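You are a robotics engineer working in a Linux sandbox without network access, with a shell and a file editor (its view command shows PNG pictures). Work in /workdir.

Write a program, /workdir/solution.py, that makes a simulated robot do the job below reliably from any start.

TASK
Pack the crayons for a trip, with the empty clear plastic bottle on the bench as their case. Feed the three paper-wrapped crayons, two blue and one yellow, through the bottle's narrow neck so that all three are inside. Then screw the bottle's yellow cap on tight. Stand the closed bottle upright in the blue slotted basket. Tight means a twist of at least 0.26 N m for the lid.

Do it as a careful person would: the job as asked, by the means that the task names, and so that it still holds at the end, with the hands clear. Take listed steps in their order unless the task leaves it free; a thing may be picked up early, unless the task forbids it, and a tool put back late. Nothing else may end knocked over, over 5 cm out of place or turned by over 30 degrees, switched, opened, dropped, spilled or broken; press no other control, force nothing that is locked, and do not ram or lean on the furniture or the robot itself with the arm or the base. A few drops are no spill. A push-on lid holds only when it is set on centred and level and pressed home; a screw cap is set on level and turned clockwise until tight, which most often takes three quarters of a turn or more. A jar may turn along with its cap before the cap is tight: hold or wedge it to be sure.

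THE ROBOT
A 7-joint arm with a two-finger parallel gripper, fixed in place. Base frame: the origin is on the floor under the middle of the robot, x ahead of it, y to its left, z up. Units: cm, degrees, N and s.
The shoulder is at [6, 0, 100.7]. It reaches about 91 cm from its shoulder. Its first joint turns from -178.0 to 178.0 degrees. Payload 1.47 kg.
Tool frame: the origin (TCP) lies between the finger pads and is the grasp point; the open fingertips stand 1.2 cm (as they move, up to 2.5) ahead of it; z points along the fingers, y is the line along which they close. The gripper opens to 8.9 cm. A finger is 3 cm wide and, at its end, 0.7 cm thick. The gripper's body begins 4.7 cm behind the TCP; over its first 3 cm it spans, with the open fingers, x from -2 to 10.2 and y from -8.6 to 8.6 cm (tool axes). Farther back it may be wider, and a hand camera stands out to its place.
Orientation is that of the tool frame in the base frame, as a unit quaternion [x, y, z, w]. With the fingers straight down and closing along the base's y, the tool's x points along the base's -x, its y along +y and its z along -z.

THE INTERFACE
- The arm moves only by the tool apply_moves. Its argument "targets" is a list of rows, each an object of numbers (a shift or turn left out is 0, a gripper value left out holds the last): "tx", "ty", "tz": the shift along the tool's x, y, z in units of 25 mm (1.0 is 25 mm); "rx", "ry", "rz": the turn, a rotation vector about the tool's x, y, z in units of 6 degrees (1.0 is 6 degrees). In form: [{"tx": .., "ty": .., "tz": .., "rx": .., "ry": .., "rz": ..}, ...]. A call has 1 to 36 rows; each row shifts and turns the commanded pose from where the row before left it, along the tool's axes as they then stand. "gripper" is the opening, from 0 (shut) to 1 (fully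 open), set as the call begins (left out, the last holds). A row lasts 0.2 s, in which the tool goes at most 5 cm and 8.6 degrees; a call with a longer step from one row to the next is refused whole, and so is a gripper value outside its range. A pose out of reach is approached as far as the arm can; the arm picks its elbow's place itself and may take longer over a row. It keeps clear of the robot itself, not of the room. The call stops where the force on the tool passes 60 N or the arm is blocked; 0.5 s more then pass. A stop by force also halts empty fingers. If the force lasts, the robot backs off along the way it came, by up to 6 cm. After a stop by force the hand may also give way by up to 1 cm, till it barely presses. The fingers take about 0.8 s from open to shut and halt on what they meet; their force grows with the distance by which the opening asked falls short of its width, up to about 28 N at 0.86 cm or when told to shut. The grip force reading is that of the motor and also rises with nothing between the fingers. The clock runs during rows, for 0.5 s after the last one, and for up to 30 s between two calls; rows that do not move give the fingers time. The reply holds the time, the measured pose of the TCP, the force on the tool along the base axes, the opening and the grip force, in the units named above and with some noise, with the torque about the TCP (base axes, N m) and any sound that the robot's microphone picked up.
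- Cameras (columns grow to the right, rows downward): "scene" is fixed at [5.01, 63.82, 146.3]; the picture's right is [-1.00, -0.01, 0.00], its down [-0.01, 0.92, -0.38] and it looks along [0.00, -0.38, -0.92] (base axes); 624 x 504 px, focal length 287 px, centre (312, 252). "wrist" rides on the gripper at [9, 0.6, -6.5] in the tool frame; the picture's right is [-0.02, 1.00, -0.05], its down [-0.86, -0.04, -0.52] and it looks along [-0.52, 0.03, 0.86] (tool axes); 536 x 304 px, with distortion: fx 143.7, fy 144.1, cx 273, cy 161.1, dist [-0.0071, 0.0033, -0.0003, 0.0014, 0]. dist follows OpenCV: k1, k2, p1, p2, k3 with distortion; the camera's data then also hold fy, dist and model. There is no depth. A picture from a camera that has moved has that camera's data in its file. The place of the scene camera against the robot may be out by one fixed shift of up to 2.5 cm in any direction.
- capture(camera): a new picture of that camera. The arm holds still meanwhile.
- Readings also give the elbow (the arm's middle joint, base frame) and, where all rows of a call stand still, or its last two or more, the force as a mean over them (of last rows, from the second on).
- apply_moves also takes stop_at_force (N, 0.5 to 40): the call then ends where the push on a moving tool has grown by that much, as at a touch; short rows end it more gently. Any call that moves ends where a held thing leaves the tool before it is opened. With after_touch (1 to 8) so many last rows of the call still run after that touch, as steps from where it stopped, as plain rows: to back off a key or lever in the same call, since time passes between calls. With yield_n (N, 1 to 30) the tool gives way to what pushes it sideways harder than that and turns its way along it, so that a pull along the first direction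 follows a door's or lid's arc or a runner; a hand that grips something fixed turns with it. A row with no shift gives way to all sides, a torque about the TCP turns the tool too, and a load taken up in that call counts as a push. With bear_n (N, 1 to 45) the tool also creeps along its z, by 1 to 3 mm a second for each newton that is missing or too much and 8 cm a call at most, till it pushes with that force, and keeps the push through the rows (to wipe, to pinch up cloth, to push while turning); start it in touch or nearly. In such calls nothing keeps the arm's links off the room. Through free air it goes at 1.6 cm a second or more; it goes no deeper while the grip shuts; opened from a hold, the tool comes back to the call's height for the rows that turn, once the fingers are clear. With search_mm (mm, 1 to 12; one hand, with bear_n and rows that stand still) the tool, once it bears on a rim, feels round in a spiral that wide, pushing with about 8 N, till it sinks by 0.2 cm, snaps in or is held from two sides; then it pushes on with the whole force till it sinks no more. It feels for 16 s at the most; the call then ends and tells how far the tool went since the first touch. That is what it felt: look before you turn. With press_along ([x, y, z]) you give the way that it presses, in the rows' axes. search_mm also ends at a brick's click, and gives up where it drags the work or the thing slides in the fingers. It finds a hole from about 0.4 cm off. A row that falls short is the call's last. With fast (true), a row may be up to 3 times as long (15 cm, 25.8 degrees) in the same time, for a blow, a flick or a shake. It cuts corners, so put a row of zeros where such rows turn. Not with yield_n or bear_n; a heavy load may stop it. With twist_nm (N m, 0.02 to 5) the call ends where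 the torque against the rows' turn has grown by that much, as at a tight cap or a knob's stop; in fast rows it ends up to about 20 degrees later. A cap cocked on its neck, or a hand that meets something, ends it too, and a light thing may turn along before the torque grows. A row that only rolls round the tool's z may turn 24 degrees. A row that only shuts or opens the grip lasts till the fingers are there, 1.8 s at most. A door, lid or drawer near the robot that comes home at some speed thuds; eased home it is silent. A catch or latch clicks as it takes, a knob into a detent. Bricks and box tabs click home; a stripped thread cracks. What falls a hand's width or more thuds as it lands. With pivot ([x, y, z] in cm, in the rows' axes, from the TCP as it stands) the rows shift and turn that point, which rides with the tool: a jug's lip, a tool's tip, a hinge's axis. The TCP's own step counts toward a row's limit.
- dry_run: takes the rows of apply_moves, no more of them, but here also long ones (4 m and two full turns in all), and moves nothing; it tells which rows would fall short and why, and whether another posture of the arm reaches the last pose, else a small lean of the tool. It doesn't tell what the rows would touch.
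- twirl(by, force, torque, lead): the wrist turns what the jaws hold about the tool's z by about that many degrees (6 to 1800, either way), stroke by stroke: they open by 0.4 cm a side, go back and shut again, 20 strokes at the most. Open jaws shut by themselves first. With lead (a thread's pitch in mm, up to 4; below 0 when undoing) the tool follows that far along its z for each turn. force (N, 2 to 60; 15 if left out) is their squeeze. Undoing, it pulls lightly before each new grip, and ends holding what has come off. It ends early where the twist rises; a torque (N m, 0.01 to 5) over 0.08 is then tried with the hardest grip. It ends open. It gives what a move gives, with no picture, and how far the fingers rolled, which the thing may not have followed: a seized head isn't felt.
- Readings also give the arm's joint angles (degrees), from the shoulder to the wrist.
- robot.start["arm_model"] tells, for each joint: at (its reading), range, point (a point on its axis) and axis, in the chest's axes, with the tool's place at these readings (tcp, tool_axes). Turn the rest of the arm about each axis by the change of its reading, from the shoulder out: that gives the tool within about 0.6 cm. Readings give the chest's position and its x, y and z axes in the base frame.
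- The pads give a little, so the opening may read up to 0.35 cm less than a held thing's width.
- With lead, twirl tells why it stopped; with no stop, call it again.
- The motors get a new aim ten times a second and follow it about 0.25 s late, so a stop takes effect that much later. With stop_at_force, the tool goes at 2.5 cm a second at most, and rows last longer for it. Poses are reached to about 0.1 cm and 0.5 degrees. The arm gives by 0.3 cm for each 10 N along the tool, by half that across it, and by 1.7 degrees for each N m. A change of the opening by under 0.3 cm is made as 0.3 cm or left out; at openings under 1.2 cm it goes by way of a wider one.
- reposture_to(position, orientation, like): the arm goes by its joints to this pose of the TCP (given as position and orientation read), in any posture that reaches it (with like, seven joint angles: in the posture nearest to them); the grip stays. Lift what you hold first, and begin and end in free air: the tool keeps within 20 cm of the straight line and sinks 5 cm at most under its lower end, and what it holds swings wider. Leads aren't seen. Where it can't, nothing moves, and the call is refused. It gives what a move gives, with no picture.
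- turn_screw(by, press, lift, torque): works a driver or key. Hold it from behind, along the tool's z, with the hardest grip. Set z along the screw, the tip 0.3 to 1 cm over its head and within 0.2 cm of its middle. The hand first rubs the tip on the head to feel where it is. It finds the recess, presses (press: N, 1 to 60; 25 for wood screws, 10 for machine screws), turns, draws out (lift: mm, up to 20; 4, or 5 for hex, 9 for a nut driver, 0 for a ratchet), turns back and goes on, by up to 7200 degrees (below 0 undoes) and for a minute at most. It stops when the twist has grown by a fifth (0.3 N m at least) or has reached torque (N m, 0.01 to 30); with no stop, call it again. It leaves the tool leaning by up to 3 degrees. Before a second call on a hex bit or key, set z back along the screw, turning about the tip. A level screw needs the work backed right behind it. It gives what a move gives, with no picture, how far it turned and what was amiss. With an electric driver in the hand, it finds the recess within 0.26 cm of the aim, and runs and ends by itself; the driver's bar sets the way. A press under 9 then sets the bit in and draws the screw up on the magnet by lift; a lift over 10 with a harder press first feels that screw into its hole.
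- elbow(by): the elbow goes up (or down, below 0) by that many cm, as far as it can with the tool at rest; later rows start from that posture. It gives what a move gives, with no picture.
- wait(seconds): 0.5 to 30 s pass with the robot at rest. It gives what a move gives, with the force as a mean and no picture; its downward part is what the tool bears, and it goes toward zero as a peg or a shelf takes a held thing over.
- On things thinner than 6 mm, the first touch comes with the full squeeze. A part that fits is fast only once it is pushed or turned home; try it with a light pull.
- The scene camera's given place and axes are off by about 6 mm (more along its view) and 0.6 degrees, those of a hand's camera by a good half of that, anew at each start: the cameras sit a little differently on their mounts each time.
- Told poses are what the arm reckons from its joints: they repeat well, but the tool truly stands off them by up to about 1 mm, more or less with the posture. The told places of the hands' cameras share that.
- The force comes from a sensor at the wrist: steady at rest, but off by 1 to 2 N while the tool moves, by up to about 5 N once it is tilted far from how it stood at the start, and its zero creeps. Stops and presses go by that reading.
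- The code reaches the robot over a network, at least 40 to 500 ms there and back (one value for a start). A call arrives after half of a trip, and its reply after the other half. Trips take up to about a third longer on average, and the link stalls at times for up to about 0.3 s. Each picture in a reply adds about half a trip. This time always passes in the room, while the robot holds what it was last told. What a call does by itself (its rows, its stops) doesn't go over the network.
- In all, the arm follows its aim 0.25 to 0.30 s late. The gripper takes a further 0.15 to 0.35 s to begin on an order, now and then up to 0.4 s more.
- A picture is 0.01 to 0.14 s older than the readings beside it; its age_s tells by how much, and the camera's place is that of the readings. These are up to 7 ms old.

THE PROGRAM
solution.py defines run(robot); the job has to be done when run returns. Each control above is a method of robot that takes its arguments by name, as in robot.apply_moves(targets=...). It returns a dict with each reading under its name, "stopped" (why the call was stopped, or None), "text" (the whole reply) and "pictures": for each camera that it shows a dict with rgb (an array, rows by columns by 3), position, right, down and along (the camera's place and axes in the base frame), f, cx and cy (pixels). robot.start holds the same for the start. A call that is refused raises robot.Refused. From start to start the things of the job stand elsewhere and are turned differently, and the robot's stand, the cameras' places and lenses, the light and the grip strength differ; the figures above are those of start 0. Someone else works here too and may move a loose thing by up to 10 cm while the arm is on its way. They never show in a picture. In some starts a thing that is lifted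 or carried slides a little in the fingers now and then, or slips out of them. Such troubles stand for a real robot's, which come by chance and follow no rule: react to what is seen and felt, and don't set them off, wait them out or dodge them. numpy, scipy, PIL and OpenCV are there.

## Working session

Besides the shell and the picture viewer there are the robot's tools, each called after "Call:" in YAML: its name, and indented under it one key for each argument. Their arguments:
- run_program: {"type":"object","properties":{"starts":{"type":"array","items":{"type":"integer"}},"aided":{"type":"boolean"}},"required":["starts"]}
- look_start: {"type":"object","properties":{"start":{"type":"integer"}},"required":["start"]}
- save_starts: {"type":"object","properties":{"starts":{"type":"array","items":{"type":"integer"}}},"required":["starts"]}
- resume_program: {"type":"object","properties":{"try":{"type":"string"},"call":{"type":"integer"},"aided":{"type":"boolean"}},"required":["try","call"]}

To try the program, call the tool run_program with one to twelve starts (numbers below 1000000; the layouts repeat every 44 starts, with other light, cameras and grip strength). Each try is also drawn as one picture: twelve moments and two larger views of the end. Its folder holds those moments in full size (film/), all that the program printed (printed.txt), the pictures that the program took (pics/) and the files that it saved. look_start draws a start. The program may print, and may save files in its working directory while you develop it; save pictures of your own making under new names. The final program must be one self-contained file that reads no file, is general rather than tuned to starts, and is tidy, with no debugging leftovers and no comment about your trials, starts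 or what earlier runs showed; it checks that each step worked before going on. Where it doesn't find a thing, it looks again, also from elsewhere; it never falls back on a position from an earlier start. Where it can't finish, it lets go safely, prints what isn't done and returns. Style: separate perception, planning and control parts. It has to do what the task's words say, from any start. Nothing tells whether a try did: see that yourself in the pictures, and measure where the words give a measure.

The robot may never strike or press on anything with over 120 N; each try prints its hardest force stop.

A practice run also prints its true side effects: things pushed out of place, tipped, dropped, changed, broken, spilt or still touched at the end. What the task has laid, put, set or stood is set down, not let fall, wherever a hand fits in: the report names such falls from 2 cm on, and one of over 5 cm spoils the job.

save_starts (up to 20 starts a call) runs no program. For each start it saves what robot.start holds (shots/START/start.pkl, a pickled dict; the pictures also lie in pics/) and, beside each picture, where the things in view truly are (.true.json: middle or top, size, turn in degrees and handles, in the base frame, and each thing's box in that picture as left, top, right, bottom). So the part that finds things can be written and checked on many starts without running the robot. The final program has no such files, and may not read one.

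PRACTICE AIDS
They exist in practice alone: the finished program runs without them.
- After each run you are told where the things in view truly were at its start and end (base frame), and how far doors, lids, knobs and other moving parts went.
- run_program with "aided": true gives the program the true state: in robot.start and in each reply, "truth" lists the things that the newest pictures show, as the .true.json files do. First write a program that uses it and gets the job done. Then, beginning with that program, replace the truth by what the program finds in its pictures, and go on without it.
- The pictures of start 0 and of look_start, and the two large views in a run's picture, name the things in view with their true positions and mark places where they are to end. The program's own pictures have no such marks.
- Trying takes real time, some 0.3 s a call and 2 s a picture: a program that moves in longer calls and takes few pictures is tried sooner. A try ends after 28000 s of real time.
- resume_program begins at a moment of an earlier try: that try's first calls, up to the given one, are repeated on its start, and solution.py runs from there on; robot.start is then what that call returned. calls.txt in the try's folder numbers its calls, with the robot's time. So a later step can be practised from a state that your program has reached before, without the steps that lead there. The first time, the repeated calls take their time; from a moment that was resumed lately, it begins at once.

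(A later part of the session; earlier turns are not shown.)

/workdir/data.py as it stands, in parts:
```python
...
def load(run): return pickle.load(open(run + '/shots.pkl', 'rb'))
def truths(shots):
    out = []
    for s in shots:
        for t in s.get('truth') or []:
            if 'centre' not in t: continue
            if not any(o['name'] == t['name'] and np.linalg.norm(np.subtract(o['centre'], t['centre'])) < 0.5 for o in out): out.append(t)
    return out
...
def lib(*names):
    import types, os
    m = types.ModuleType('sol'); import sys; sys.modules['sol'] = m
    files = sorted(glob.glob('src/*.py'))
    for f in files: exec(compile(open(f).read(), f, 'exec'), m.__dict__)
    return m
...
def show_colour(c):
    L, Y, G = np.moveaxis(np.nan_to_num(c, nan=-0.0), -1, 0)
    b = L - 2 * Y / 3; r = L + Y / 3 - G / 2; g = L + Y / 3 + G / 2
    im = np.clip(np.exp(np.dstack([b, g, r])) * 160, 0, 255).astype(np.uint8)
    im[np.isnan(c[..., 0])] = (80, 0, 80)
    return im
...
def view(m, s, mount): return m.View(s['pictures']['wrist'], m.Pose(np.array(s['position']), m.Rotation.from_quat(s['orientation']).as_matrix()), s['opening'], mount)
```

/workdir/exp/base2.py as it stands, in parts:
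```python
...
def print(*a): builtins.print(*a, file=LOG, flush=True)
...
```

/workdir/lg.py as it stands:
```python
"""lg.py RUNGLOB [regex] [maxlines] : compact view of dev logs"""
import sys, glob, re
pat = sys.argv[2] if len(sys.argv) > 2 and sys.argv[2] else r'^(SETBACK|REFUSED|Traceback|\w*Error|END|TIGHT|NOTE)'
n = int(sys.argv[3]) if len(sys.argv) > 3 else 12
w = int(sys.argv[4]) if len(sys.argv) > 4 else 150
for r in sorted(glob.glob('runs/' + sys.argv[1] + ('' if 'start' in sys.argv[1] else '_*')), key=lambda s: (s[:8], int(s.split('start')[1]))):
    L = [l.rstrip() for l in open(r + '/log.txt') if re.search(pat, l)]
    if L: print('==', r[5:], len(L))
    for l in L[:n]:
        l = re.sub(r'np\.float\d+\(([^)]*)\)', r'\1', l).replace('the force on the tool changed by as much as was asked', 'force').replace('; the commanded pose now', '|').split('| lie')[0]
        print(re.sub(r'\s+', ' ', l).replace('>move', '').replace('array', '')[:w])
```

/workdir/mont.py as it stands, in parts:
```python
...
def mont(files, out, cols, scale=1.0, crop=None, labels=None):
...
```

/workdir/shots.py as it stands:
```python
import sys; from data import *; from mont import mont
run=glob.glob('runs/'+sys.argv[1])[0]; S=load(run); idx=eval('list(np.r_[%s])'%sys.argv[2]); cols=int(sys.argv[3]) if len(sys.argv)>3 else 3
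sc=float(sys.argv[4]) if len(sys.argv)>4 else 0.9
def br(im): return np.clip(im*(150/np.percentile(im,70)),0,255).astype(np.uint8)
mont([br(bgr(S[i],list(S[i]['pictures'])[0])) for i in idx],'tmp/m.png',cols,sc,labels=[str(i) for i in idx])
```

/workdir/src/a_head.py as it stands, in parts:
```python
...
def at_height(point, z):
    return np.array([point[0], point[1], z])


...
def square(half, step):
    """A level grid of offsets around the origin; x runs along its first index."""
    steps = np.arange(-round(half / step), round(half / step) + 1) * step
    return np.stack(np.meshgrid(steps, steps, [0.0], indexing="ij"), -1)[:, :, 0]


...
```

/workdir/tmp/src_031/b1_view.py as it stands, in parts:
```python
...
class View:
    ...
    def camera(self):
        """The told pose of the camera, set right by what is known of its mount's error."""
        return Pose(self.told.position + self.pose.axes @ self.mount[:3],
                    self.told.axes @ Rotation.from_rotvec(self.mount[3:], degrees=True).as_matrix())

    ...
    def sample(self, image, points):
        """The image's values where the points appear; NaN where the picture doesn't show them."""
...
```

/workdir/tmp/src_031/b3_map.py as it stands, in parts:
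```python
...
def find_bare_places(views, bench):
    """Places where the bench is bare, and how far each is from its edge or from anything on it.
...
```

Call:
run_program:
  starts: [4,1014,1017,1024,1042,1048]
  aided: true

```text
start 4: the program ran to its end; ended at 383 s after 275 calls; force stops 0; side effects: none; picture: runs/058_start4/film.png
truly, at the start (base frame, cm): crayon middle [19.4, 36.9, 76.7], turned 147.0 degrees; bottle top [29.5, 52.4, 76.7], turned 93.0 degrees; crayon middle [17.0, 52.8, 76.7], turned 41.0 degrees; crayon middle [6.9, 66.6, 76.7], turned 31.0 degrees; water bottle middle [29.5, 52.4, 86.9], turned 93.0 degrees; blue waste basket top [54.7, 41.0, 76.7], turned 52.0 degrees
truly, at the end (base frame, cm): crayon middle [54.4, 41.9, 81.1], turned -160.0 degrees; bottle top [54.7, 41.3, 77.1], turned -84.0 degrees; crayon middle [54.3, 40.8, 81.0], turned 142.0 degrees; crayon middle [55.3, 41.4, 80.9], turned -66.0 degrees; water bottle middle [54.7, 41.3, 87.3], turned -84.0 degrees; blue waste basket top [54.7, 41.0, 76.7], turned 52.0 degrees; lid middle [54.7, 41.3, 97.7], turned -14.0 degrees; waste basket middle [54.7, 41.0, 86.8], turned 52.0 degrees; paper ball middle [70.1, 31.6, 78.2], turned 67.0 degrees; paper ball middle [44.5, 58.1, 78.4], turned 7.0 degrees
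Done; the cap took a twist of at least 0.38 N m.

start 1014: the program ran to its end; ended at 644 s after 355 calls; force stops 0; side effects: none; picture: runs/058_start1014/film.png
truly, at the start (base frame, cm): crayon middle [16.4, 60.7, 76.9], turned 114.0 degrees; bottle top [30.4, 42.4, 76.9], turned -90.0 degrees; crayon middle [48.4, 72.0, 76.9], turned 121.0 degrees; water bottle middle [30.4, 42.4, 87.1], turned -90.0 degrees; blue waste basket top [60.3, 35.4, 76.8], turned 55.0 degrees; lid middle [37.6, 35.1, 77.1], turned 80.0 degrees; waste basket middle [60.3, 35.4, 87.0], turned 55.0 degrees; paper ball middle [52.1, 48.9, 78.7], turned -63.0 degrees
truly, at the end (base frame, cm): crayon middle [60.6, 35.2, 81.1], turned -141.0 degrees; crayon middle [59.8, 35.1, 81.3], turned -66.0 degrees; crayon middle [60.4, 36.0, 81.1], turned 23.0 degrees; water bottle middle [60.5, 35.6, 87.5], turned 132.0 degrees; blue waste basket top [60.3, 35.4, 76.8], turned 55.0 degrees; lid middle [60.5, 35.6, 97.9], turned -180.0 degrees; waste basket middle [60.3, 35.4, 87.0], turned 55.0 degrees; paper ball middle [52.1, 48.9, 78.7], turned -63.0 degrees; paper ball middle [72.5, 21.3, 78.6], turned 19.0 degrees; paper ball middle [71.1, 52.7, 78.8], turned -36.0 degrees; orange peel middle [78.8, 28.2, 77.1], turned 170.0 degrees; kitchen roll middle [91.7, 46.9, 88.8], turned 82.0 degrees; orange peel middle [56.5, 60.2, 77.1], turned 104.0 degrees; lid middle [87.9, 58.5, 88.1], turned 117.0 degrees; paper cup middle [63.4, 68.0, 82.1], turned 1.0 degrees
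Done; the cap took a twist of at least 0.33 N m.

start 1017: the program ran to its end; ended at 181 s after 123 calls; force stops 0; side effects: none; picture: runs/058_start1017/film.png
truly, at the start (base frame, cm): crayon middle [39.6, 13.9, 76.8], turned -60.0 degrees; bottle top [37.7, 2.1, 76.8], turned -95.0 degrees; crayon middle [47.4, 50.8, 76.8], turned 66.0 degrees; crayon middle [52.3, 28.7, 76.8], turned -97.0 degrees; water bottle middle [37.7, 2.1, 87.1], turned -95.0 degrees; green basket's bag middle [70.7, 43.1, 90.3]; green basket's bag drawstring middle [71.4, 43.7, 90.6]; lid middle [50.3, 1.1, 77.1], turned 53.0 degrees
truly, at the end (base frame, cm): crayon middle [37.3, 2.3, 80.7], turned 75.0 degrees; bottle top [37.7, 2.0, 76.8], turned -96.0 degrees; crayon middle [39.5, 3.5, 81.4], turned 130.0 degrees; crayon middle [38.0, 1.7, 80.9], turned 25.0 degrees; water bottle middle [37.7, 2.0, 87.1], turned -96.0 degrees; lid middle [50.3, 1.1, 77.1], turned 53.0 degrees; waste basket middle [67.3, -11.7, 87.0], turned -9.0 degrees; paper ball middle [61.6, 2.6, 78.6], turned -112.0 degrees
truly, parts that move: spray bottle trigger turns from 0 (shut) to 20 (open) degrees: -0 at the start, -0 to -0 on the way, -0 at the end
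Giving up: the hand has no clear way to a free spot.
Not done: crayons not in the bottle: yellow; the cap isn't on the bottle; the cap wasn't felt to take 0.26 N m; the closed bottle isn't seen to stand in the basket.

start 1024: the program ran to its end; ended at 541 s after 383 calls; force stops 0; side effects: none; picture: runs/058_start1024/film.png
truly, at the start (base frame, cm): bottle top [30.4, 42.9, 76.0], turned 111.0 degrees; crayon middle [5.1, 63.3, 76.0], turned -137.0 degrees; crayon middle [39.3, 42.0, 76.0], turned -53.0 degrees; water bottle middle [30.4, 42.9, 86.2], turned 111.0 degrees; blue waste basket top [53.7, 34.5, 76.0], turned 44.0 degrees; waste basket middle [53.7, 34.5, 86.1], turned 44.0 degrees
truly, at the end (base frame, cm): crayon middle [54.4, 34.3, 80.4], turned 58.0 degrees; bottle top [54.1, 34.4, 76.4], turned -4.0 degrees; crayon middle [53.5, 35.0, 80.7], turned 149.0 degrees; water bottle middle [54.1, 34.4, 86.6], turned -4.0 degrees; blue waste basket top [53.7, 34.5, 76.0], turned 44.0 degrees; lid middle [54.1, 34.4, 97.0], turned 102.0 degrees; waste basket middle [53.7, 34.5, 86.1], turned 44.0 degrees
Done; the cap took a twist of at least 0.32 N m.

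start 1042: the program ran to its end; ended at 593 s after 446 calls; force stops 8, the hardest at 103 N; side effects: bottle tipped; picture: runs/058_start1042/film.png
truly, at the start (base frame, cm): crayon middle [34.4, 59.6, 75.6], turned -36.0 degrees; bottle top [27.4, 52.7, 75.6], turned -178.0 degrees; crayon middle [1.9, 63.2, 75.6], turned 12.0 degrees; water bottle middle [27.4, 52.7, 85.9], turned -178.0 degrees
truly, at the end (base frame, cm): bottle top [14.9, 34.2, 78.3], turned 91.0 degrees; water bottle middle [25.1, 34.4, 78.3], turned 91.0 degrees
Giving up: the hand has no clear way to the bottle.
Not done: the cap isn't on the bottle; the cap wasn't felt to take 0.26 N m; the closed bottle isn't seen to stand in the basket.

start 1048: the program ran to its end; ended at 508 s after 288 calls; force stops 0; side effects: none; picture: runs/058_start1048/film.png
truly, at the start (base frame, cm): crayon middle [22.7, 69.3, 76.7], turned 131.0 degrees; bottle top [34.1, 44.0, 76.7], turned -89.0 degrees; crayon middle [18.1, 62.0, 76.7], turned 38.0 degrees; crayon middle [24.4, 50.3, 76.7], turned -15.0 degrees; water bottle middle [34.1, 44.0, 86.9], turned -89.0 degrees; blue waste basket top [61.0, 32.8, 76.6], turned 57.0 degrees
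truly, at the end (base frame, cm): crayon middle [61.1, 33.6, 81.0], turned 28.0 degrees; bottle top [61.4, 32.9, 77.1], turned 159.0 degrees; crayon middle [62.0, 33.4, 81.0], turned -38.0 degrees; crayon middle [61.4, 32.4, 81.2], turned 66.0 degrees; water bottle middle [61.4, 32.9, 87.3], turned 159.0 degrees; blue waste basket top [61.0, 32.8, 76.6], turned 57.0 degrees; lid middle [61.4, 32.9, 97.7], turned -137.0 degrees; waste basket middle [61.0, 32.8, 86.8], turned 57.0 degrees; paper ball middle [50.0, 49.2, 78.6], turned -50.0 degrees; paper ball middle [78.4, 26.9, 78.2], turned 5.0 degrees; orange peel middle [61.4, 53.4, 76.9], turned 25.0 degrees; paper ball middle [72.9, 53.6, 78.8], turned 56.0 degrees; paper cup middle [67.4, 62.7, 82.1], turned 98.0 degrees
Done; the cap took a twist of at least 0.46 N m.
```

```bash
cd /workdir; python3 lg.py 058 "^(SETBACK|REFUSED|Trace|\w*Error|END|TIGHT|NOTE|RIM|SUNK|TOP)" 16
```

```text
== 058_start4 5
RIM -0.29
SUNK 0.59
TOP -0.17
TIGHT 0.38
END [] True 0.38 True 0
== 058_start1014 7
NOTE cramped a crayon 100 22.48
NOTE cramped a crayon 22.48 22.48
RIM -0.09
SUNK 0.64
TOP -0.11
TIGHT 0.33
END [] True 0.33 True 0
== 058_start1017 17
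REFUSED feed_crayon>go_to>swing reposture_to it found no way there; nothing moved
SETBACK the arm was stopped on its way | None
SETBACK a crayon didn't go down the neck | stopped in row 9: force
SETBACK the hand has no clear way to a free spot | stopped in row 9: force
SETBACK the hand has no clear way to a free spot | stopped in row 9: force
SETBACK the hand has no clear way to a free spot | stopped in row 9: force
SETBACK the hand has no clear way to a free spot | stopped in row 9: force
SETBACK the hand has no clear way to a free spot | stopped in row 9: force
SETBACK the hand has no clear way to a free spot | stopped in row 9: force
SETBACK the hand has no clear way to a free spot | stopped in row 9: force
SETBACK the hand has no clear way to a free spot | stopped in row 9: force
SETBACK the hand has no clear way to a free spot | stopped in row 9: force
SETBACK the hand has no clear way to a free spot | stopped in row 9: force
SETBACK the hand has no clear way to a free spot | stopped in row 9: force
SETBACK the hand has no clear way to a free spot | stopped in row 9: force
SETBACK the hand has no clear way to a free spot | stopped in row 9: force
== 058_start1024 7
NOTE cramped a crayon 100 1.86
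SETBACK the arm was stopped on its way | None
RIM -0.01
SUNK 0.66
TOP -0.06
TIGHT 0.32
END [] True 0.32 True 1
== 058_start1042 19
SETBACK the bottle isn't where it was | None
SETBACK the bottle isn't where it was | None
NOTE cramped a crayon 71.45 8.78
RIM -0.7
SUNK 1.3
SETBACK the cap didn't sink over the neck | None
SETBACK the bottle isn't where it was | None
SETBACK the arm was stopped on its way | stopped in row 8: the force on the tool passed its limit at 86 N (the readings are from after the stop); the 
SETBACK the arm was stopped on its way | stopped in row 7: the force on the tool passed its limit at 103 N (the readings are from after the stop); the
SETBACK the arm was stopped on its way | stopped in row 8: the force on the tool passed its limit at 81 N (the readings are from after the stop); the 
SETBACK the arm was stopped on its way | stopped in row 8: the force on the tool passed its limit at 79 N (the readings are from after the stop); the 
SETBACK the arm was stopped on its way | stopped in row 8: the force on the tool passed its limit at 83 N (the readings are from after the stop); the 
SETBACK the arm was stopped on its way | stopped in row 8: the force on the tool passed its limit at 84 N (the readings are from after the stop); the 
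SETBACK the arm was stopped on its way | stopped in row 9: the force on the tool passed its limit at 72 N (the readings are from after the stop); the 
SETBACK the arm was stopped on its way | stopped in row 9: the force on the tool passed its limit at 83 N (the readings are from after the stop); the 
SETBACK the bottle isn't to be seen | None
== 058_start1048 6
NOTE cramped a crayon 19.81 9.8
RIM -0.15
SUNK 0.63
TOP -0.19
TIGHT 0.46
END [] True 0.46 True 0
```

```bash
cd /workdir && for s in 4 1014 1024 1048; do python3 lg.py 058_start$s "^TWIST" 30 100; grep -o "REL [0-9]*" runs/058_start$s/log.txt | tr '\n' ' '; echo; done
```

```text
== 058_start4 4
TWIST 57.0 0.46 True False [56.15 0.26] -0.17 0.0
TWIST 57.0 0.46 True False [56.65 0.24] -0.17 0.0
TWIST 57.0 0.38 True True [3.65 0.01] -0.04 0.0
TWIST 57.0 0.38 True True [ 3.75 -0.01] -0.05 0.0
REL 341 REL 97 REL 71 REL 71 REL 70 REL 70 REL 70 
== 058_start1014 16
TWIST 57.0 0.46 True False [57.85 0.32] -0.17 0.0
TWIST 57.0 0.46 True False [57.45 0.33] -0.18 0.0
TWIST 57.0 0.38 True False [57.15 0.25] -0.18 0.0
TWIST 57.0 0.38 True False [57.35 0.25] -0.18 0.0
TWIST 57.0 0.32 True True [2.65 0.01] -0.05 0.0
TWIST 57.0 0.32 True True [3.65 0.01] -0.05 0.0
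TWIST 24.0 0.38 True False [23.3 0.07] -0.06 3.12
TWIST 24.0 0.38 True False [24. 0.07] -0.07 3.12
TWIST 32.0 0.38 True False [31.4 0.15] -0.07 3.12
TWIST 32.0 0.38 True False [31.9 0.12] -0.07 3.12
TWIST 40.0 0.38 True False [40.6 0.14] -0.09 3.12
TWIST 40.0 0.38 True False [41.1 0.14] -0.1 3.12
TWIST 48.0 0.38 True False [48.2 0.21] -0.1 3.12
TWIST 48.0 0.38 True False [47.9 0.2] -0.09 3.12
TWIST 56.0 0.38 True False [54. 0.22] -0.26 3.12
TWIST 56.0 0.38 True False [53.7 0.27] -0.38 3.16
REL 318 REL 69 REL 48 REL 48 REL 48 REL 48 REL 48 REL 48 
== 058_start1024 16
TWIST 57.0 0.46 True False [56.45 0.29] -0.17 0.0
TWIST 57.0 0.46 True False [55.45 0.24] -0.14 0.0
TWIST 57.0 0.38 True False [57.55 0.22] -0.14 0.0
TWIST 57.0 0.38 True False [57.65 0.23] -0.12 0.0
TWIST 57.0 0.32 True True [3.65 0. ] -0.01 0.0
TWIST 57.0 0.32 True True [3.95 0. ] -0.04 0.0
TWIST 24.0 0.38 True False [24.1 0.09] -0.04 3.12
TWIST 24.0 0.38 True False [24.4 0.08] -0.04 3.12
TWIST 32.0 0.38 True False [33.2 0.11] -0.05 3.12
TWIST 32.0 0.38 True False [31.5 0.12] -0.05 3.12
TWIST 40.0 0.38 True False [40.1 0.19] -0.06 3.12
TWIST 40.0 0.38 True False [40.2 0.13] -0.07 3.12
TWIST 48.0 0.38 True False [48.3 0.2] -0.1 3.12
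TWIST 48.0 0.38 True False [48.1 0.14] -0.1 3.12
TWIST 56.0 0.38 True False [53.7 0.2] -0.29 3.12
TWIST 56.0 0.38 True False [55. 0.21] -0.35 3.12
REL 15 REL 117 REL 106 REL 106 REL 106 REL 106 REL 106 REL 106 
== 058_start1048 2
TWIST 57.0 0.46 True True [4.1 0.01] -0.05 0.0
TWIST 57.0 0.46 True True [4.6 0. ] -0.03 0.0
REL 334 REL 87 REL 64 REL 64 REL 64 REL 64 REL 64 
```

```bash
cd /workdir && python3 lg.py 058_start1042 "^[A-Z]|HELD" 70 170
```

```text
== 058_start1042 111
SCENE 75.37 [52.36 46.69] ring [27.39 52.82 95.4 ] cap [36.62 44.56 75.85] [(-0.3, 79.3, 215, 'b', 0.93), (1.8, 63.3, 12, 'y', 0.92), (34.1, 59.7, 324, 'b', 0.92), (79.9,
PLAN a crayon CrayonGrasp(flip=1, pitch=35.0, offset=2.0, skew=20) 6.73
CRAYON [-0.29 79.38 75.77] 214.2 0.93
BENCH 75.33 -0.04
 48 shot 20 pick_crayon>take>look HELD crayon [0.11 0.24 3.35] tilt 1
PLAN the bottle 0.15
 55 shot 21 feed_crayon>sight_bottle>look HELD crayon [0.3 0.15 3.32] tilt 65
RING [27.39 52.77 95.4 ] 0.79 0.05
 57 shot 22 feed_crayon>look HELD crayon [0.37 0.12 3.27] tilt 90
 59 shot 23 feed_crayon>look HELD crayon [0.35 0.11 3.24] tilt 90
PLAN a crayon CrayonGrasp(flip=1, pitch=25.0, offset=2.0, skew=0) 1.83
CRAYON [ 1.89 63.19 75.73] 12.5 0.96
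BENCH 75.33 -0.0
 70 shot 25 pick_crayon>take>look HELD crayon [ 0.46 -0.06 3.13] tilt 0
PLAN the bottle 0.11
 76 shot 26 feed_crayon>sight_bottle>look HELD crayon [0.5 0.01 3.21] tilt 57
SETBACK the bottle isn't where it was | None
 77 shot 27 look HELD crayon [ 0.58 -0.04 3.17] tilt 57
PLAN the bottle 0.0
 81 shot 28 feed_crayon>sight_bottle>look HELD crayon [ 0.58 -0.01 3.2 ] tilt 57
SETBACK the bottle isn't where it was | None
 82 shot 29 look HELD crayon [ 0.58 -0.01 3.2 ] tilt 57
LOW None
PLAN a free spot 4.67
SCENE 75.33 [52.36 46.66] ring [27.43 52.85 95.37] cap [36.59 44.59 75.81] [(34.3, 59.7, 324, 'b', 0.93), (40.4, 30.4, 312, 'y', 0.93), (58.1, 16.7, 52, 'y', 0.6), (23.5,
NOTE cramped a crayon 71.45 8.78
PLAN the bottle CapGrasp(yaw=67.91201219615131, pitch=0.0) 0.2
RING [27.4 52.73 95.37] 0.72 0.12
LOW (3.3389552888148057, ([19.42, 45.53, 99.09]))
RING [19.35 45.61 95.37] 0.8 0.16
PLAN a crayon CrayonGrasp(flip=1, pitch=12.0, offset=2.0, skew=0) 8.74
CRAYON [34.39 59.6 75.73] 324.0 0.96
BENCH 75.33 0.0
159 shot 54 pick_crayon>take>look HELD crayon [ 0.46 -0.08 2.67] tilt 0
LOW (15.204533642865105, ([ 7.1 , 57.36, 86.21]))
PLAN a crayon CrayonGrasp(flip=0, pitch=45.0, offset=2.0, skew=0) 1.45
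CRAYON [ 7.31 57.76 75.73] 53.8 0.9
BENCH 75.33 0.0
175 shot 57 pick_crayon>take>look HELD crayon [0.02 0.12 3.68] tilt 1
PLAN the bottle 0.3
182 shot 58 feed_crayon>sight_bottle>look HELD crayon [0.24 0.09 3.72] tilt 75
RING [19.33 45.61 95.37] 0.83 0.02
184 shot 59 feed_crayon>look HELD crayon [0.24 0.05 3.65] tilt 90
186 shot 60 feed_crayon>look HELD crayon [0.21 0.04 3.61] tilt 90
PLAN a crayon CrayonGrasp(flip=0, pitch=35.0, offset=2.0, skew=0) 0.72
CRAYON [40.56 30.29 75.73] 313.0 0.94
BENCH 75.3 -0.03
197 shot 62 pick_crayon>take>look HELD crayon [0.31 0.05 3.43] tilt 0
PLAN the bottle 0.16
203 shot 63 feed_crayon>sight_bottle>look HELD crayon [0.49 0.03 3.46] tilt 65
RING [19.35 45.59 95.37] 0.77 0.03
205 shot 64 feed_crayon>look HELD crayon [ 0.43 -0.03 3.38] tilt 90
207 shot 65 feed_crayon>look HELD crayon [0.5 0.03 3.37] tilt 90
SCENE 75.3 [52.4 46.63] ring [19.27 45.62 95.32] cap [36.58 44.57 75.81] [(22.6, 21.6, 142, 'b', 0.57), (10.7, 43.4, 142, 'y', 0.54), (21.4, 35.0, 142, 'y', 0.54), (59.5,
PLAN the cap CapGrasp(yaw=60.0, pitch=0.0) 3.1
CAP [36.61 44.51 75.78]
259 shot 86 pick_cap>take>look HELD lid [-0.04 -0.01 2.11] tilt 0
PLAN the neck 0.36
265 shot 87 set_cap_on>sight_bottle>look HELD lid [-0.05 0.01 1.61] tilt 0
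RING [19.4 45.54 95.32] 0.73 0.15
RIM -0.7
SUNK 1.3
278 shot 88 set_cap_on>look HELD lid [-0.02 -0.05 0.77] tilt 0 REL 351
SETBACK the cap didn't sink over the neck | None
279 shot 89 look HELD lid [-0.02 -0.05 0.77] tilt 0 REL 351
PLAN the neck 0.03
284 shot 90 set_cap_on>sight_bottle>look HELD lid [ 0.02 -0.01 0.88] tilt 1 REL 351
SETBACK the bottle isn't where it was | None
285 shot 91 look HELD lid [ 0.02 -0.01 0.88] tilt 1 REL 351
LOW None
```

```bash
cd /workdir && python3 lg.py 058_start1042 "^(28[5-9]|29[0-9]|30[0-9]|34[0-9]|35[0-2]) |^(SCENE|PLAN the bottle Cap|PLAN a free)" 46 150 | tail -38; python3 shots.py 058_start1042 21,26,28,90 2 1.5
```

```text
SCENE 75.3 [52.4 46.63] ring [19.27 45.62 95.32] cap [36.58 44.57 75.81] [(22.6, 21.6, 142, 'b', 0.57), (10.7, 43.4, 142, 'y', 0.54), (21.4, 35.0, 142
285 shot 91 look HELD lid [ 0.02 -0.01 0.88] tilt 1 REL 351
PLAN a free spot 3.78
286 403.6 go_to>withdraw [ 19.37 45.55 107.74] F [-0.4 -0.1 -0.6] Mz 0.01 op 3.11
287 405.7 lay_down>go_to>swing [ 34.39 34.61 107.75] F [-0.3 -0.2 -0.5] Mz 0.0 op 3.11 q[ 45 -6 4 105 0 80 -129]
288 408.0 follow><genexpr> [35.43 35.61 95.69] F [-1.3 -1.9 5.7] Mz -0.01 op 3.2 stops so far: 1, the hardest at 86 N | stopped in row 8: the force on
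289 shot 92 look HELD lid [ 0.1 0.01 -0.91] tilt 1 REL 350
PLAN a free spot 2.58
290 410.8 go_to>withdraw [ 34.5 34.28 107.74] F [-0.6 -0.4 -0.7] Mz 0.0 op 3.08 stops so far: 1, the hardest at 86 N
291 411.8 lay_down>go_to>swing [ 34.49 34.55 107.79] F [-0.3 -0.1 -0.6] Mz 0.0 op 3.08 q[ 44 -6 5 105 0 80 -130] stops so far: 1, the hardest at 86 N
292 413.8 follow><genexpr> [35.24 35.3 95.24] F [ 0. 0.5 -2. ] Mz 0.02 op 3.47 stops so far: 2, the hardest at 103 N | stopped in row 7: the force on 
293 shot 93 look HELD lid [ 0.03 0.27 -1.96] tilt 5 REL 353
PLAN a free spot 2.56
294 416.0 go_to>withdraw [ 34.45 34.38 108.06] F [-0.3 0. -0.8] Mz 0.0 op 3.47 stops so far: 2, the hardest at 103 N
295 417.0 lay_down>go_to>swing [ 34.55 34.51 107.73] F [-0.4 -0.1 -0.7] Mz 0.0 op 3.47 q[ 42 -6 7 105 1 80 -130] stops so far: 2, the hardest at 103 N
296 419.1 follow><genexpr> [35.31 35.42 94.72] F [-1.7 -1.4 2.5] Mz 0.02 op 3.73 stops so far: 3, the hardest at 103 N | stopped in row 8: the force o
297 shot 94 look HELD lid [ 0.32 0.35 -1.88] tilt 8
PLAN a free spot 2.57
298 421.2 go_to>withdraw [ 34.38 34.33 107.75] F [-0.4 -0.1 -0.9] Mz -0.01 op 3.73 stops so far: 3, the hardest at 103 N
299 422.3 lay_down>go_to>swing [ 34.52 34.6 107.69] F [-0.5 -0.1 -0.7] Mz 0.01 op 3.73 q[ 50 -5 0 105 0 80 -129] stops so far: 3, the hardest at 103 N
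300 424.6 follow><genexpr> [35.34 35.25 94.49] F [-2. -2.6 4.7] Mz 0.04 op 3.83 stops so far: 4, the hardest at 103 N | stopped in row 8: the force on
301 shot 95 look HELD lid [ 0.16 0.49 -2.12] tilt 11
PLAN a free spot 2.57
302 426.7 go_to>withdraw [ 34.39 34.35 107.57] F [-0.4 -0.1 -0.9] Mz 0.01 op 3.83 stops so far: 4, the hardest at 103 N
303 427.6 lay_down>go_to>swing [ 34.47 34.5 107.66] F [-0.6 -0.4 -1. ] Mz 0.01 op 3.83 q[ 48 -6 2 105 0 80 -129] stops so far: 4, the hardest at 103 N
304 429.7 follow><genexpr> [35.36 35.27 93.9 ] F [ 0.5 -0.5 -2. ] Mz 0.0 op 4.39 stops so far: 5, the hardest at 103 N | stopped in row 8: the force o
305 shot 96 look HELD lid [ 0.29 0.83 -3.22] tilt 12
PLAN a free spot 2.57
306 431.9 go_to>withdraw [ 34.38 34.39 107.97] F [-0.4 -0.2 -1. ] Mz 0.0 op 4.39 stops so far: 5, the hardest at 103 N
307 432.8 lay_down>go_to>swing [ 34.52 34.54 107.51] F [-0.7 -0.3 -0.7] Mz 0.01 op 4.39 q[ 45 -6 4 106 0 80 -130] stops so far: 5, the hardest at 103 
308 435.0 follow><genexpr> [35.67 35.37 93.14] F [-1.4 -2.2 4.8] Mz 0.05 op 4.61 stops so far: 6, the hardest at 103 N | stopped in row 8: the force o
309 shot 97 look HELD lid [ 0.26 0.76 -3.25] tilt 15
PLAN a free spot 2.58
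PLAN a free spot 2.6
PLAN a free spot 2.61
SCENE 75.3 [52.29 46.71] ring None cap [35.37 34.68 78.25] [(20.1, 35.3, 0, 'y', 0.55), (4.8, 44.4, 317, 'y', 0.53), (30.3, 27.3, 145, 'y', 0.53), (-1
SCENE 75.3 [52.36 46.65] ring None cap [35.4 34.65 78.51] [(17.4, 32.1, 352, 'b', 0.65), (26.2, 28.1, 331, 'b', 0.55), (-8.2, 56.0, 322, 'b', 0.54), (
SCENE 75.3 [52.36 46.73] ring [58.44 66.51 95.26] cap [35.34 34.75 78.18] [(65.1, 25.4, 232, 'y', 0.64), (22.5, 21.7, 142, 'b', 0.58), (84.9, 43.5, 78
```

View /workdir/tmp/m.png

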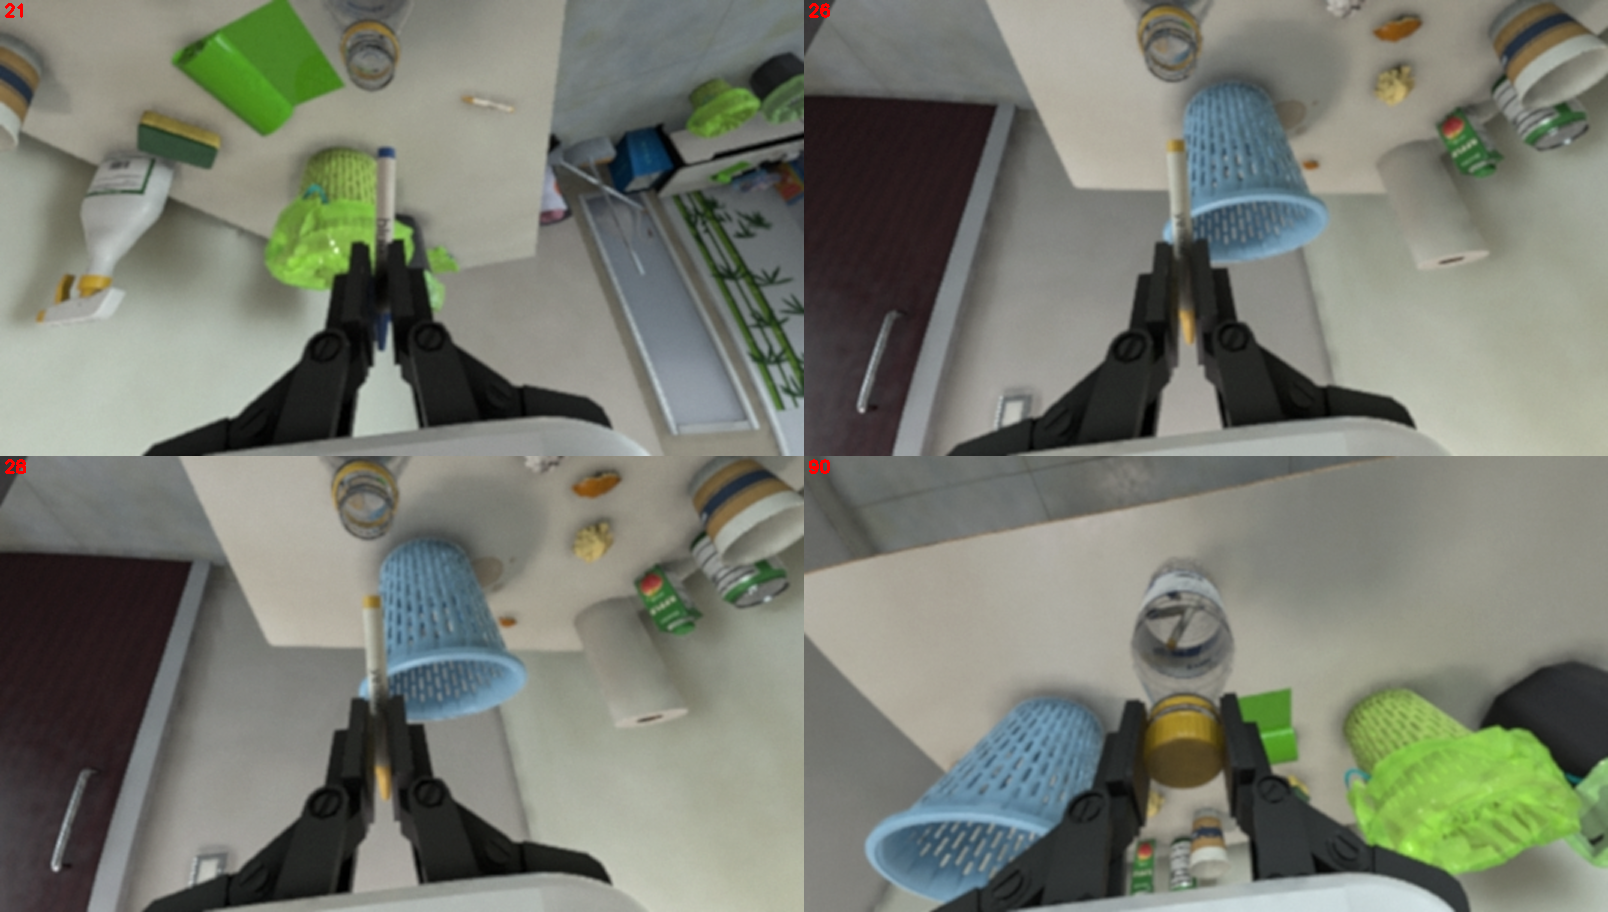

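```bash
cd /workdir && python3 lg.py 058_start1017 "^[A-Z]|HELD|^( 8[5-9]| 9[0-9]|10[0-9]) " 90 150 | sed -n '2,3p;19,62p'; python3 shots.py 058_start1017 31,32,33,34 2 1.3
```

```text
SCENE 76.11 [ 67.43 -11.95] ring [37.51 1.99 95.9 ] cap [50.53 1.06 76.59] [(52.5, 28.9, 263, 'b', 0.95), (39.7, 14.1, 300, 'b', 0.93), (47.7, 51.0, 6
PLAN a crayon CrayonGrasp(flip=1, pitch=35.0, offset=2.0, skew=0) 0.92
 77 shot 27 feed_crayon>look HELD crayon [ 0.22 -0.01 3.37] tilt 90
 79 shot 28 feed_crayon>look HELD crayon [ 0.2 -0.02 3.32] tilt 90
PLAN a crayon CrayonGrasp(flip=0, pitch=55.0, offset=2.0, skew=0) 2.74
 85 134.6 pick_crayon>approach>go_to>swing [ 41.94 38.39 109.09] F [ 0. 0.1 -1.3] Mz 0.1 op 3.6 q[ -7 -2 33 114 -116 -37 97]
 86 137.4 follow><genexpr> [46.27 48.1 83.07] F [-0.5 0.2 -1.2] Mz 0.04 op 3.6
 87 shot 29 pick_crayon>look
CRAYON [47.51 50.89 76.83] 66.0 0.96
 88 139.5 pick_crayon [46.21 47.93 80. ] F [ 0. -0.1 -1.4] Mz 0.1 op 3.0
 89 142.1 pick_crayon>touch_down [46.21 47.93 79.1 ] F [-0.1 0. -0.9] Mz 0.08 op 3.0 stopped in row 9: force
BENCH 76.44 0.0
 90 143.7 pick_crayon>take>grip [46.21 47.93 79.1 ] F [-0.1 -0.3 -0.9] Mz 0.09 op 0.79
 91 shot 30 pick_crayon>take>look HELD crayon [-0.08 -0.01 3.9 ] tilt 0
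PLAN the bottle 0.29
 92 145.9 go_to>withdraw [46.19 47.9 83.12] F [-0.1 -0.1 -1.5] Mz 0.09 op 0.79
 93 148.9 go_to>withdraw [ 42.1 38.41 109. ] F [-0.2 -0.1 -1.2] Mz 0.07 op 0.79
 94 151.3 feed_crayon>go_to>swing [ 41.13 31.32 109.5 ] F [-0.1 -0.1 -2.1] Mz 0.07 op 0.79 q[-14 -35 33 150 -67 -31 31]
REFUSED feed_crayon>go_to>swing reposture_to it found no way there; nothing moved
SETBACK the arm was stopped on its way | None
 95 shot 31 look HELD crayon [0. 0.01 3.83] tilt 38
PLAN the bottle 0.28
 96 153.8 feed_crayon>go_to>swing [ 40.34 25.28 109.52] F [-0.2 -0.6 -3. ] Mz 0.1 op 0.79 q[ -3 -54 36 159 -53 0 66]
 97 155.6 feed_crayon>go_to>swing [ 39.5 19.29 109.6 ] F [-0.3 -0.6 -1.6] Mz 0.07 op 0.79 q[ 13 -50 30 154 -43 37 95]
 98 157.0 feed_crayon>go_to>swing [ 38.7 13.28 110.7 ] F [-0.2 -0.7 -1.2] Mz 0.05 op 0.79 q[ 14 -49 20 146 -23 54 109]
 99 158.6 feed_crayon>go_to>swing [ 37.8 7.27 113.61] F [-0.3 -0.4 -0.8] Mz 0.02 op 0.79 q[ 2 -49 8 136 3 67 108]
100 160.1 feed_crayon>go_to>swing [ 37.04 1.21 109.73] F [-0.1 0.1 -0.5] Mz 0.04 op 0.79 q[-11 -42 -5 137 26 77 100]
101 shot 32 feed_crayon>sight_bottle>look HELD crayon [-0.14 0.07 3.81] tilt 85
RING [37.79 2.36 95.9 ] 0.84 0.15
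102 162.2 follow><genexpr> [ 36.83 0.72 106.09] F [-0.1 0.1 -0.5] Mz 0.05 op 0.79
103 shot 33 feed_crayon>look HELD crayon [-0.1 -0.03 3.85] tilt 90
104 165.2 feed_crayon>touch_down [ 36.94 0.66 104.07] F [-0.1 -0.1 -0.4] Mz 0.07 op 0.79 stopped in row 9: force
SETBACK a crayon didn't go down the neck | stopped in row 9: force
105 shot 34 look HELD crayon [-0.16 0.01 3.86] tilt 90
LOW None
SETBACK the hand has no clear way to a free spot | stopped in row 9: force
106 shot 35 look HELD crayon [-0.16 0.01 3.86] tilt 90
LOW None
SETBACK the hand has no clear way to a free spot | stopped in row 9: force
107 shot 36 look HELD crayon [-0.16 0.01 3.86] tilt 90
LOW None
SETBACK the hand has no clear way to a free spot | stopped in row 9: force
108 shot 37 look HELD crayon [-0.16 0.01 3.86] tilt 90
LOW None
SETBACK the hand has no clear way to a free spot | stopped in row 9: force
109 shot 38 look HELD crayon [-0.16 0.01 3.86] tilt 90
```

View /workdir/tmp/m.png

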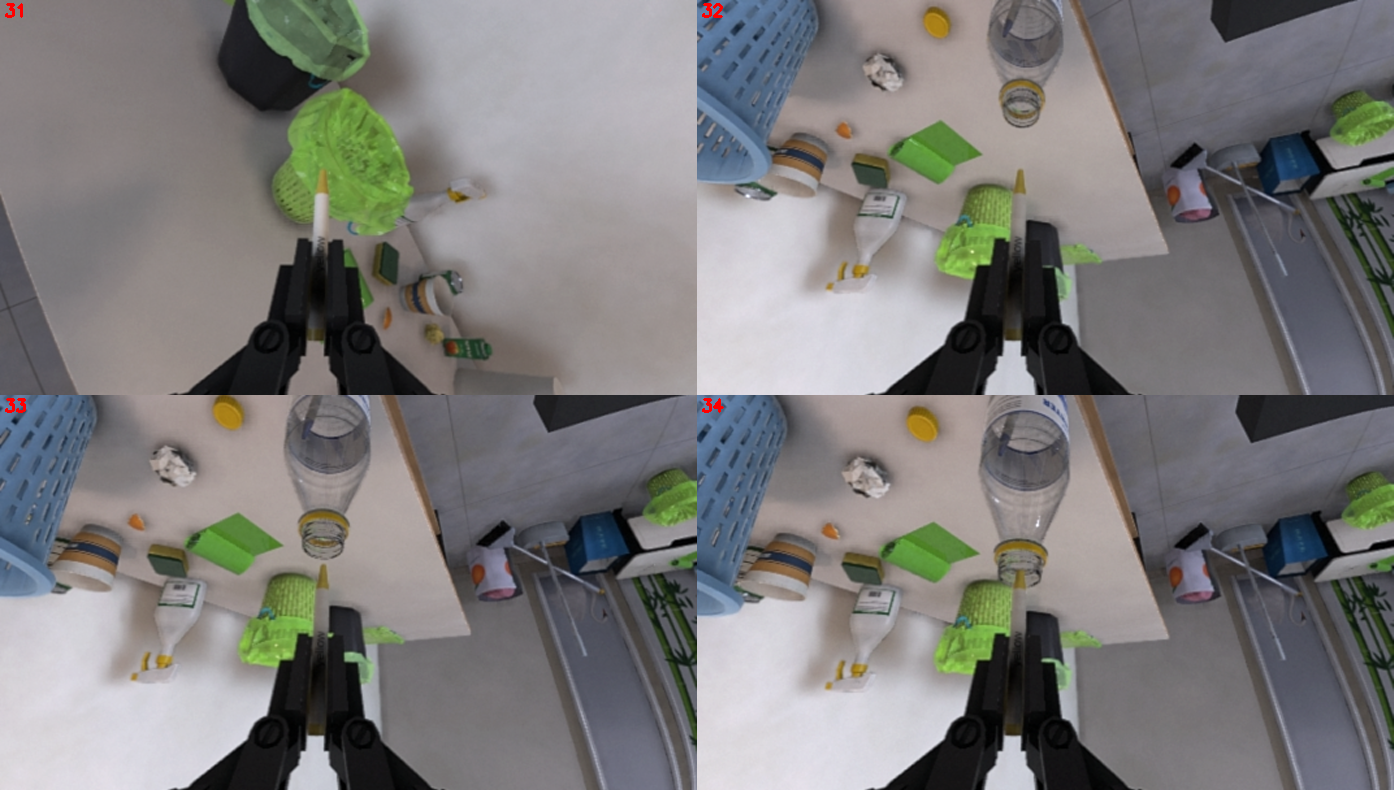

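```bash
cd /workdir && grep -B7 -A3 SETBACK runs/058_start1024/log.txt | cut -c1-260; cat data.py; cat exp/t_bench.py
```

```text
102 147.5 follow><genexpr>>move [ 46.65   9.82 104.81] F [ 0.1 -0.6 -0.2] Mz 0.03 op 2.2  
103 149.7 follow><genexpr>>move [ 48.8   13.37 108.55] F [-0.5 -1.2 -0.2] Mz -0.01 op 2.2  
PLAN a crayon CrayonGrasp(flip=1, pitch=45.0, offset=2.0, skew=0) 3.48
104 151.4 pick_crayon>approach>grip [ 48.77  13.36 108.51] F [-0.6 -0.6 -0.3] Mz -0.03 op 3.61  
105 154.9 pick_crayon>approach>go_to>swing [ 19.14  41.33 108.34] F [-0.2 -0.4  0. ] Mz -0.04 op 3.61 q[ 86 -38 -15 150   4  23 -19] 
106 157.3 follow><genexpr>>move [19.19 41.29 82.33] F [-0.7 -0.6  0.1] Mz -0.09 op 3.61  
107 158.4 follow><genexpr>>move [18.02 42.43 82.45] F [-0.5 -0.3 -0.1] Mz -0.08 op 3.61  out of reach, approached as far as the arm can: row 2 (row 2: joint 1 at its end (1 is at the shoulder); short by 1.1 cm and 0.0 degrees)
SETBACK the arm was stopped on its way | None
108    shot 32 look 
SCENE 75.58 [53.91 34.45] ring [47.97 11.88 95.56] cap [38.22 30.   75.99] [(13.7, 49.7, 266, 'b', 0.89), (4.8, 23.5, 356, 'b', 0.57), (83.1, 23.2, 248, 'y', 0.56), (25.8, 78.3, 320, 'y', 0.55)]
PLAN a crayon CrayonGrasp(flip=1, pitch=45.0, offset=2.0, skew=0) 1.94
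import pickle, glob, numpy as np, cv2
np.set_printoptions(precision=2, suppress=True, linewidth=170)
RUNS = sorted(glob.glob('runs/013_*') + glob.glob('runs/014_*'), key=lambda s: int(s.split('start')[1]))
def load(run): return pickle.load(open(run + '/shots.pkl', 'rb'))
def truths(shots):
    out = []
    for s in shots:
        for t in s.get('truth') or []:
            if 'centre' not in t: continue
            if not any(o['name'] == t['name'] and np.linalg.norm(np.subtract(o['centre'], t['centre'])) < 0.5 for o in out): out.append(t)
    return out
def bgr(s, cam='wrist'): return np.ascontiguousarray(np.asarray(s['pictures'][cam]['rgb'])[..., ::-1])
def lib(*names):
    import types, os
    m = types.ModuleType('sol'); import sys; sys.modules['sol'] = m
    files = sorted(glob.glob('src/*.py'))
    for f in files: exec(compile(open(f).read(), f, 'exec'), m.__dict__)
    return m
def views(m, shots, tags, mount=None):
    from scipy.spatial.transform import Rotation
    mount = np.zeros(6) if mount is None else mount
    return [m.View(s['pictures']['wrist'], m.Pose(np.array(s['position']), Rotation.from_quat(s['orientation']).as_matrix()), s['opening'], mount) for s in shots if s['tag'] in tags and 'wrist' in s['pictures']]
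def show_colour(c):
    L, Y, G = np.moveaxis(np.nan_to_num(c, nan=-0.0), -1, 0)
    b = L - 2 * Y / 3; r = L + Y / 3 - G / 2; g = L + Y / 3 + G / 2
    im = np.clip(np.exp(np.dstack([b, g, r])) * 160, 0, 255).astype(np.uint8)
    im[np.isnan(c[..., 0])] = (80, 0, 80)
    return im
def sets(pat='*'):
    for f in sorted(glob.glob('tmp/set_%s.pkl' % pat), key=lambda s: int(s.split('start')[1][:-4])):
        yield f.split('start')[1][:-4], pickle.load(open(f, 'rb'))
def view(m, s, mount): return m.View(s['pictures']['wrist'], m.Pose(np.array(s['position']), m.Rotation.from_quat(s['orientation']).as_matrix()), s['opening'], mount)
import sys; sys.path.insert(0,'.')
from data import *; from mont import mont
from scipy import ndimage
import warnings; warnings.simplefilter('ignore')
m=lib(); ims=[]
for r in RUNS+['runs/021_start14','runs/021_start102','runs/021_start22','runs/020_start39']:
    S=load(r); V=views(m,S,('survey',)) or views(m,S[:19],('survey>look',)); T=truths(S); bench=[t for t in T if t['name']=='water bottle'][0]['centre'][2]-10.6
    g=np.array([30,40,bench])+m.square(50,1.0)
    C=np.array([v.sample(cv2.GaussianBlur(v.colour,(5,5),2),g) for v in V]); med=np.nan_to_num(np.nanmedian(C,0),nan=-1)
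    steep=np.linalg.norm([ndimage.gaussian_gradient_magnitude(med[...,c]*w,1.0) for c,w in enumerate((1,2,2))],axis=0)
    plain=(steep<0.028)&(np.abs(med)<[0.3,0.1,0.07]).all(-1)
    room=ndimage.distance_transform_edt(plain)
    lab,n=ndimage.label(room>2)
    feet=np.array([t['centre'] for t in T if t['name'] in('crayon','water bottle')])
    near=(m.flat_distance(g[:,:,None],feet).min(-1)<9)
    warmth=med[...,1]-med[...,2]
    keep=[k for k in np.unique(lab[near]) if k]
    print(r[14:],[(int((lab==k).sum()),round(float(warmth[lab==k].mean()),3),round(float(med[...,0][lab==k].mean()),2)) for k in range(1,n+1) if (lab==k).sum()>40])
    a=show_colour(med); a[room>2]=(a[room>2]*0.6+[100,0,0]); k=np.isin(lab,keep); a[k]=a[k]*0.6+[0,0,100]
    ims.append(a)
mont(ims,'tmp/m.png',6,2.4)
```

```bash
cd /workdir && cat exp/mkset.py; ls tmp/set_*; cat > exp/t_bare.py <<'E'
import sys; sys.path.insert(0,'.')
from data import *; from mont import mont
import warnings; warnings.simplefilter('ignore')
m=lib(); ims=[]
for r in [r for a in sys.argv[1:] for r in sorted(glob.glob('runs/'+a+'*'))]:
    S=load(r); S=[s for s in S if 'survey' in s['tag']][:19]; V=[view(m,s,np.zeros(6)) for s in S]; T=truths(S); bench=[t for t in T if t['name']=='water bottle'][0]['centre'][2]-10.6
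    g=m.at_height(np.mean([v.camera.position for v in V],0),bench)+m.square(55,1.0)
    C=np.array([v.sample(cv2.GaussianBlur(v.colour,(5,5),2),g) for v in V]); med=np.nan_to_num(np.nanmedian(C,0),nan=-1)
    B=m.find_bare_places(V,bench); a=show_colour(med); b=a.copy()
    ij=np.round(B[:,:2]-g[0,0,:2]).astype(int); b[ij[:,0],ij[:,1]]=b[ij[:,0],ij[:,1]]*0.6+[100,0,0]
    c=[t['centre'] for t in T if t['name']=='crayon']; ij=np.round(np.array(c)[:,:2]-g[0,0,:2]).astype(int)
    print(r[5:],len(B),np.round([np.median(med[i-4:i+5,j-4:j+5].reshape(-1,3),0) for i,j in ij],2).tolist())
    ims+=[a,b]
mont(ims,'tmp/m.png',6,2.2)
E
python3 exp/t_bare.py 058
```

```text
import sys; sys.path.insert(0,'.')
from data import *
import os
m=lib()
for run in sorted(sum([glob.glob('runs/%s_*'%r) for r in sys.argv[1:]],[])):
    S=[s for s in load(run) if 'wrist' in s['pictures']]
    n=next((i for i,s in enumerate(S) if 'survey' not in s['tag']),len(S)) if run not in RUNS else len(S)
    mount=np.zeros(6); V=lambda s: m.View(s['pictures']['wrist'], m.Pose(np.array(s['position']), m.Rotation.from_quat(s['orientation']).as_matrix()), s['opening'], mount)
    mount=m.calibrate_mount([V(s) for s in S[:n]])
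    close=[s for s in S[n:] if s['tag'] in('pick_crayon>look',)][:5]
    pickle.dump(dict(survey=S[:n],close=close,mount=mount,truth=truths(S[:n])),open('tmp/set_%s.pkl'%os.path.basename(run),'wb'))
tmp/set_013_start17.pkl
tmp/set_013_start2.pkl
tmp/set_014_start12.pkl
tmp/set_014_start13.pkl
tmp/set_014_start16.pkl
tmp/set_014_start23.pkl
tmp/set_014_start30.pkl
tmp/set_014_start36.pkl
tmp/set_014_start37.pkl
tmp/set_014_start39.pkl
tmp/set_014_start5.pkl
tmp/set_014_start9.pkl
tmp/set_021_start102.pkl
tmp/set_021_start14.pkl
tmp/set_027_start22.pkl
tmp/set_031_start0.pkl
tmp/set_031_start1.pkl
tmp/set_031_start3.pkl
tmp/set_031_start4.pkl
tmp/set_031_start6.pkl
tmp/set_031_start7.pkl
058_start1014 1643 [[0.07999999821186066, 0.009999999776482582, -0.009999999776482582], [0.029999999329447746, 0.029999999329447746, -0.009999999776482582], [-0.07999999821186066, 0.05000000074505806, -0.019999999552965164]]
058_start1017 1467 [[0.09000000357627869, 0.03999999910593033, -0.029999999329447746], [0.12999999523162842, 0.10000000149011612, -0.03999999910593033], [0.07000000029802322, 0.05000000074505806, -0.029999999329447746]]
058_start1024 1735 [[0.07000000029802322, 0.029999999329447746, -0.019999999552965164], [0.03999999910593033, 0.03999999910593033, -0.009999999776482582], [-0.009999999776482582, 0.029999999329447746, -0.019999999552965164]]
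058_start1042 1254 [[0.10000000149011612, 0.03999999910593033, -0.019999999552965164], [0.18000000715255737, 0.05000000074505806, -0.009999999776482582], [0.03999999910593033, 0.05999999865889549, -0.0]]
058_start1048 1374 [[0.11999999731779099, 0.019999999552965164, -0.0], [0.1899999976158142, 0.009999999776482582, -0.009999999776482582], [0.2199999988079071, 0.0, -0.009999999776482582]]
058_start4 1445 [[0.05000000074505806, 0.019999999552965164, -0.009999999776482582], [0.11999999731779099, 0.029999999329447746, -0.009999999776482582], [0.10999999940395355, 0.029999999329447746, 0.0]]
```

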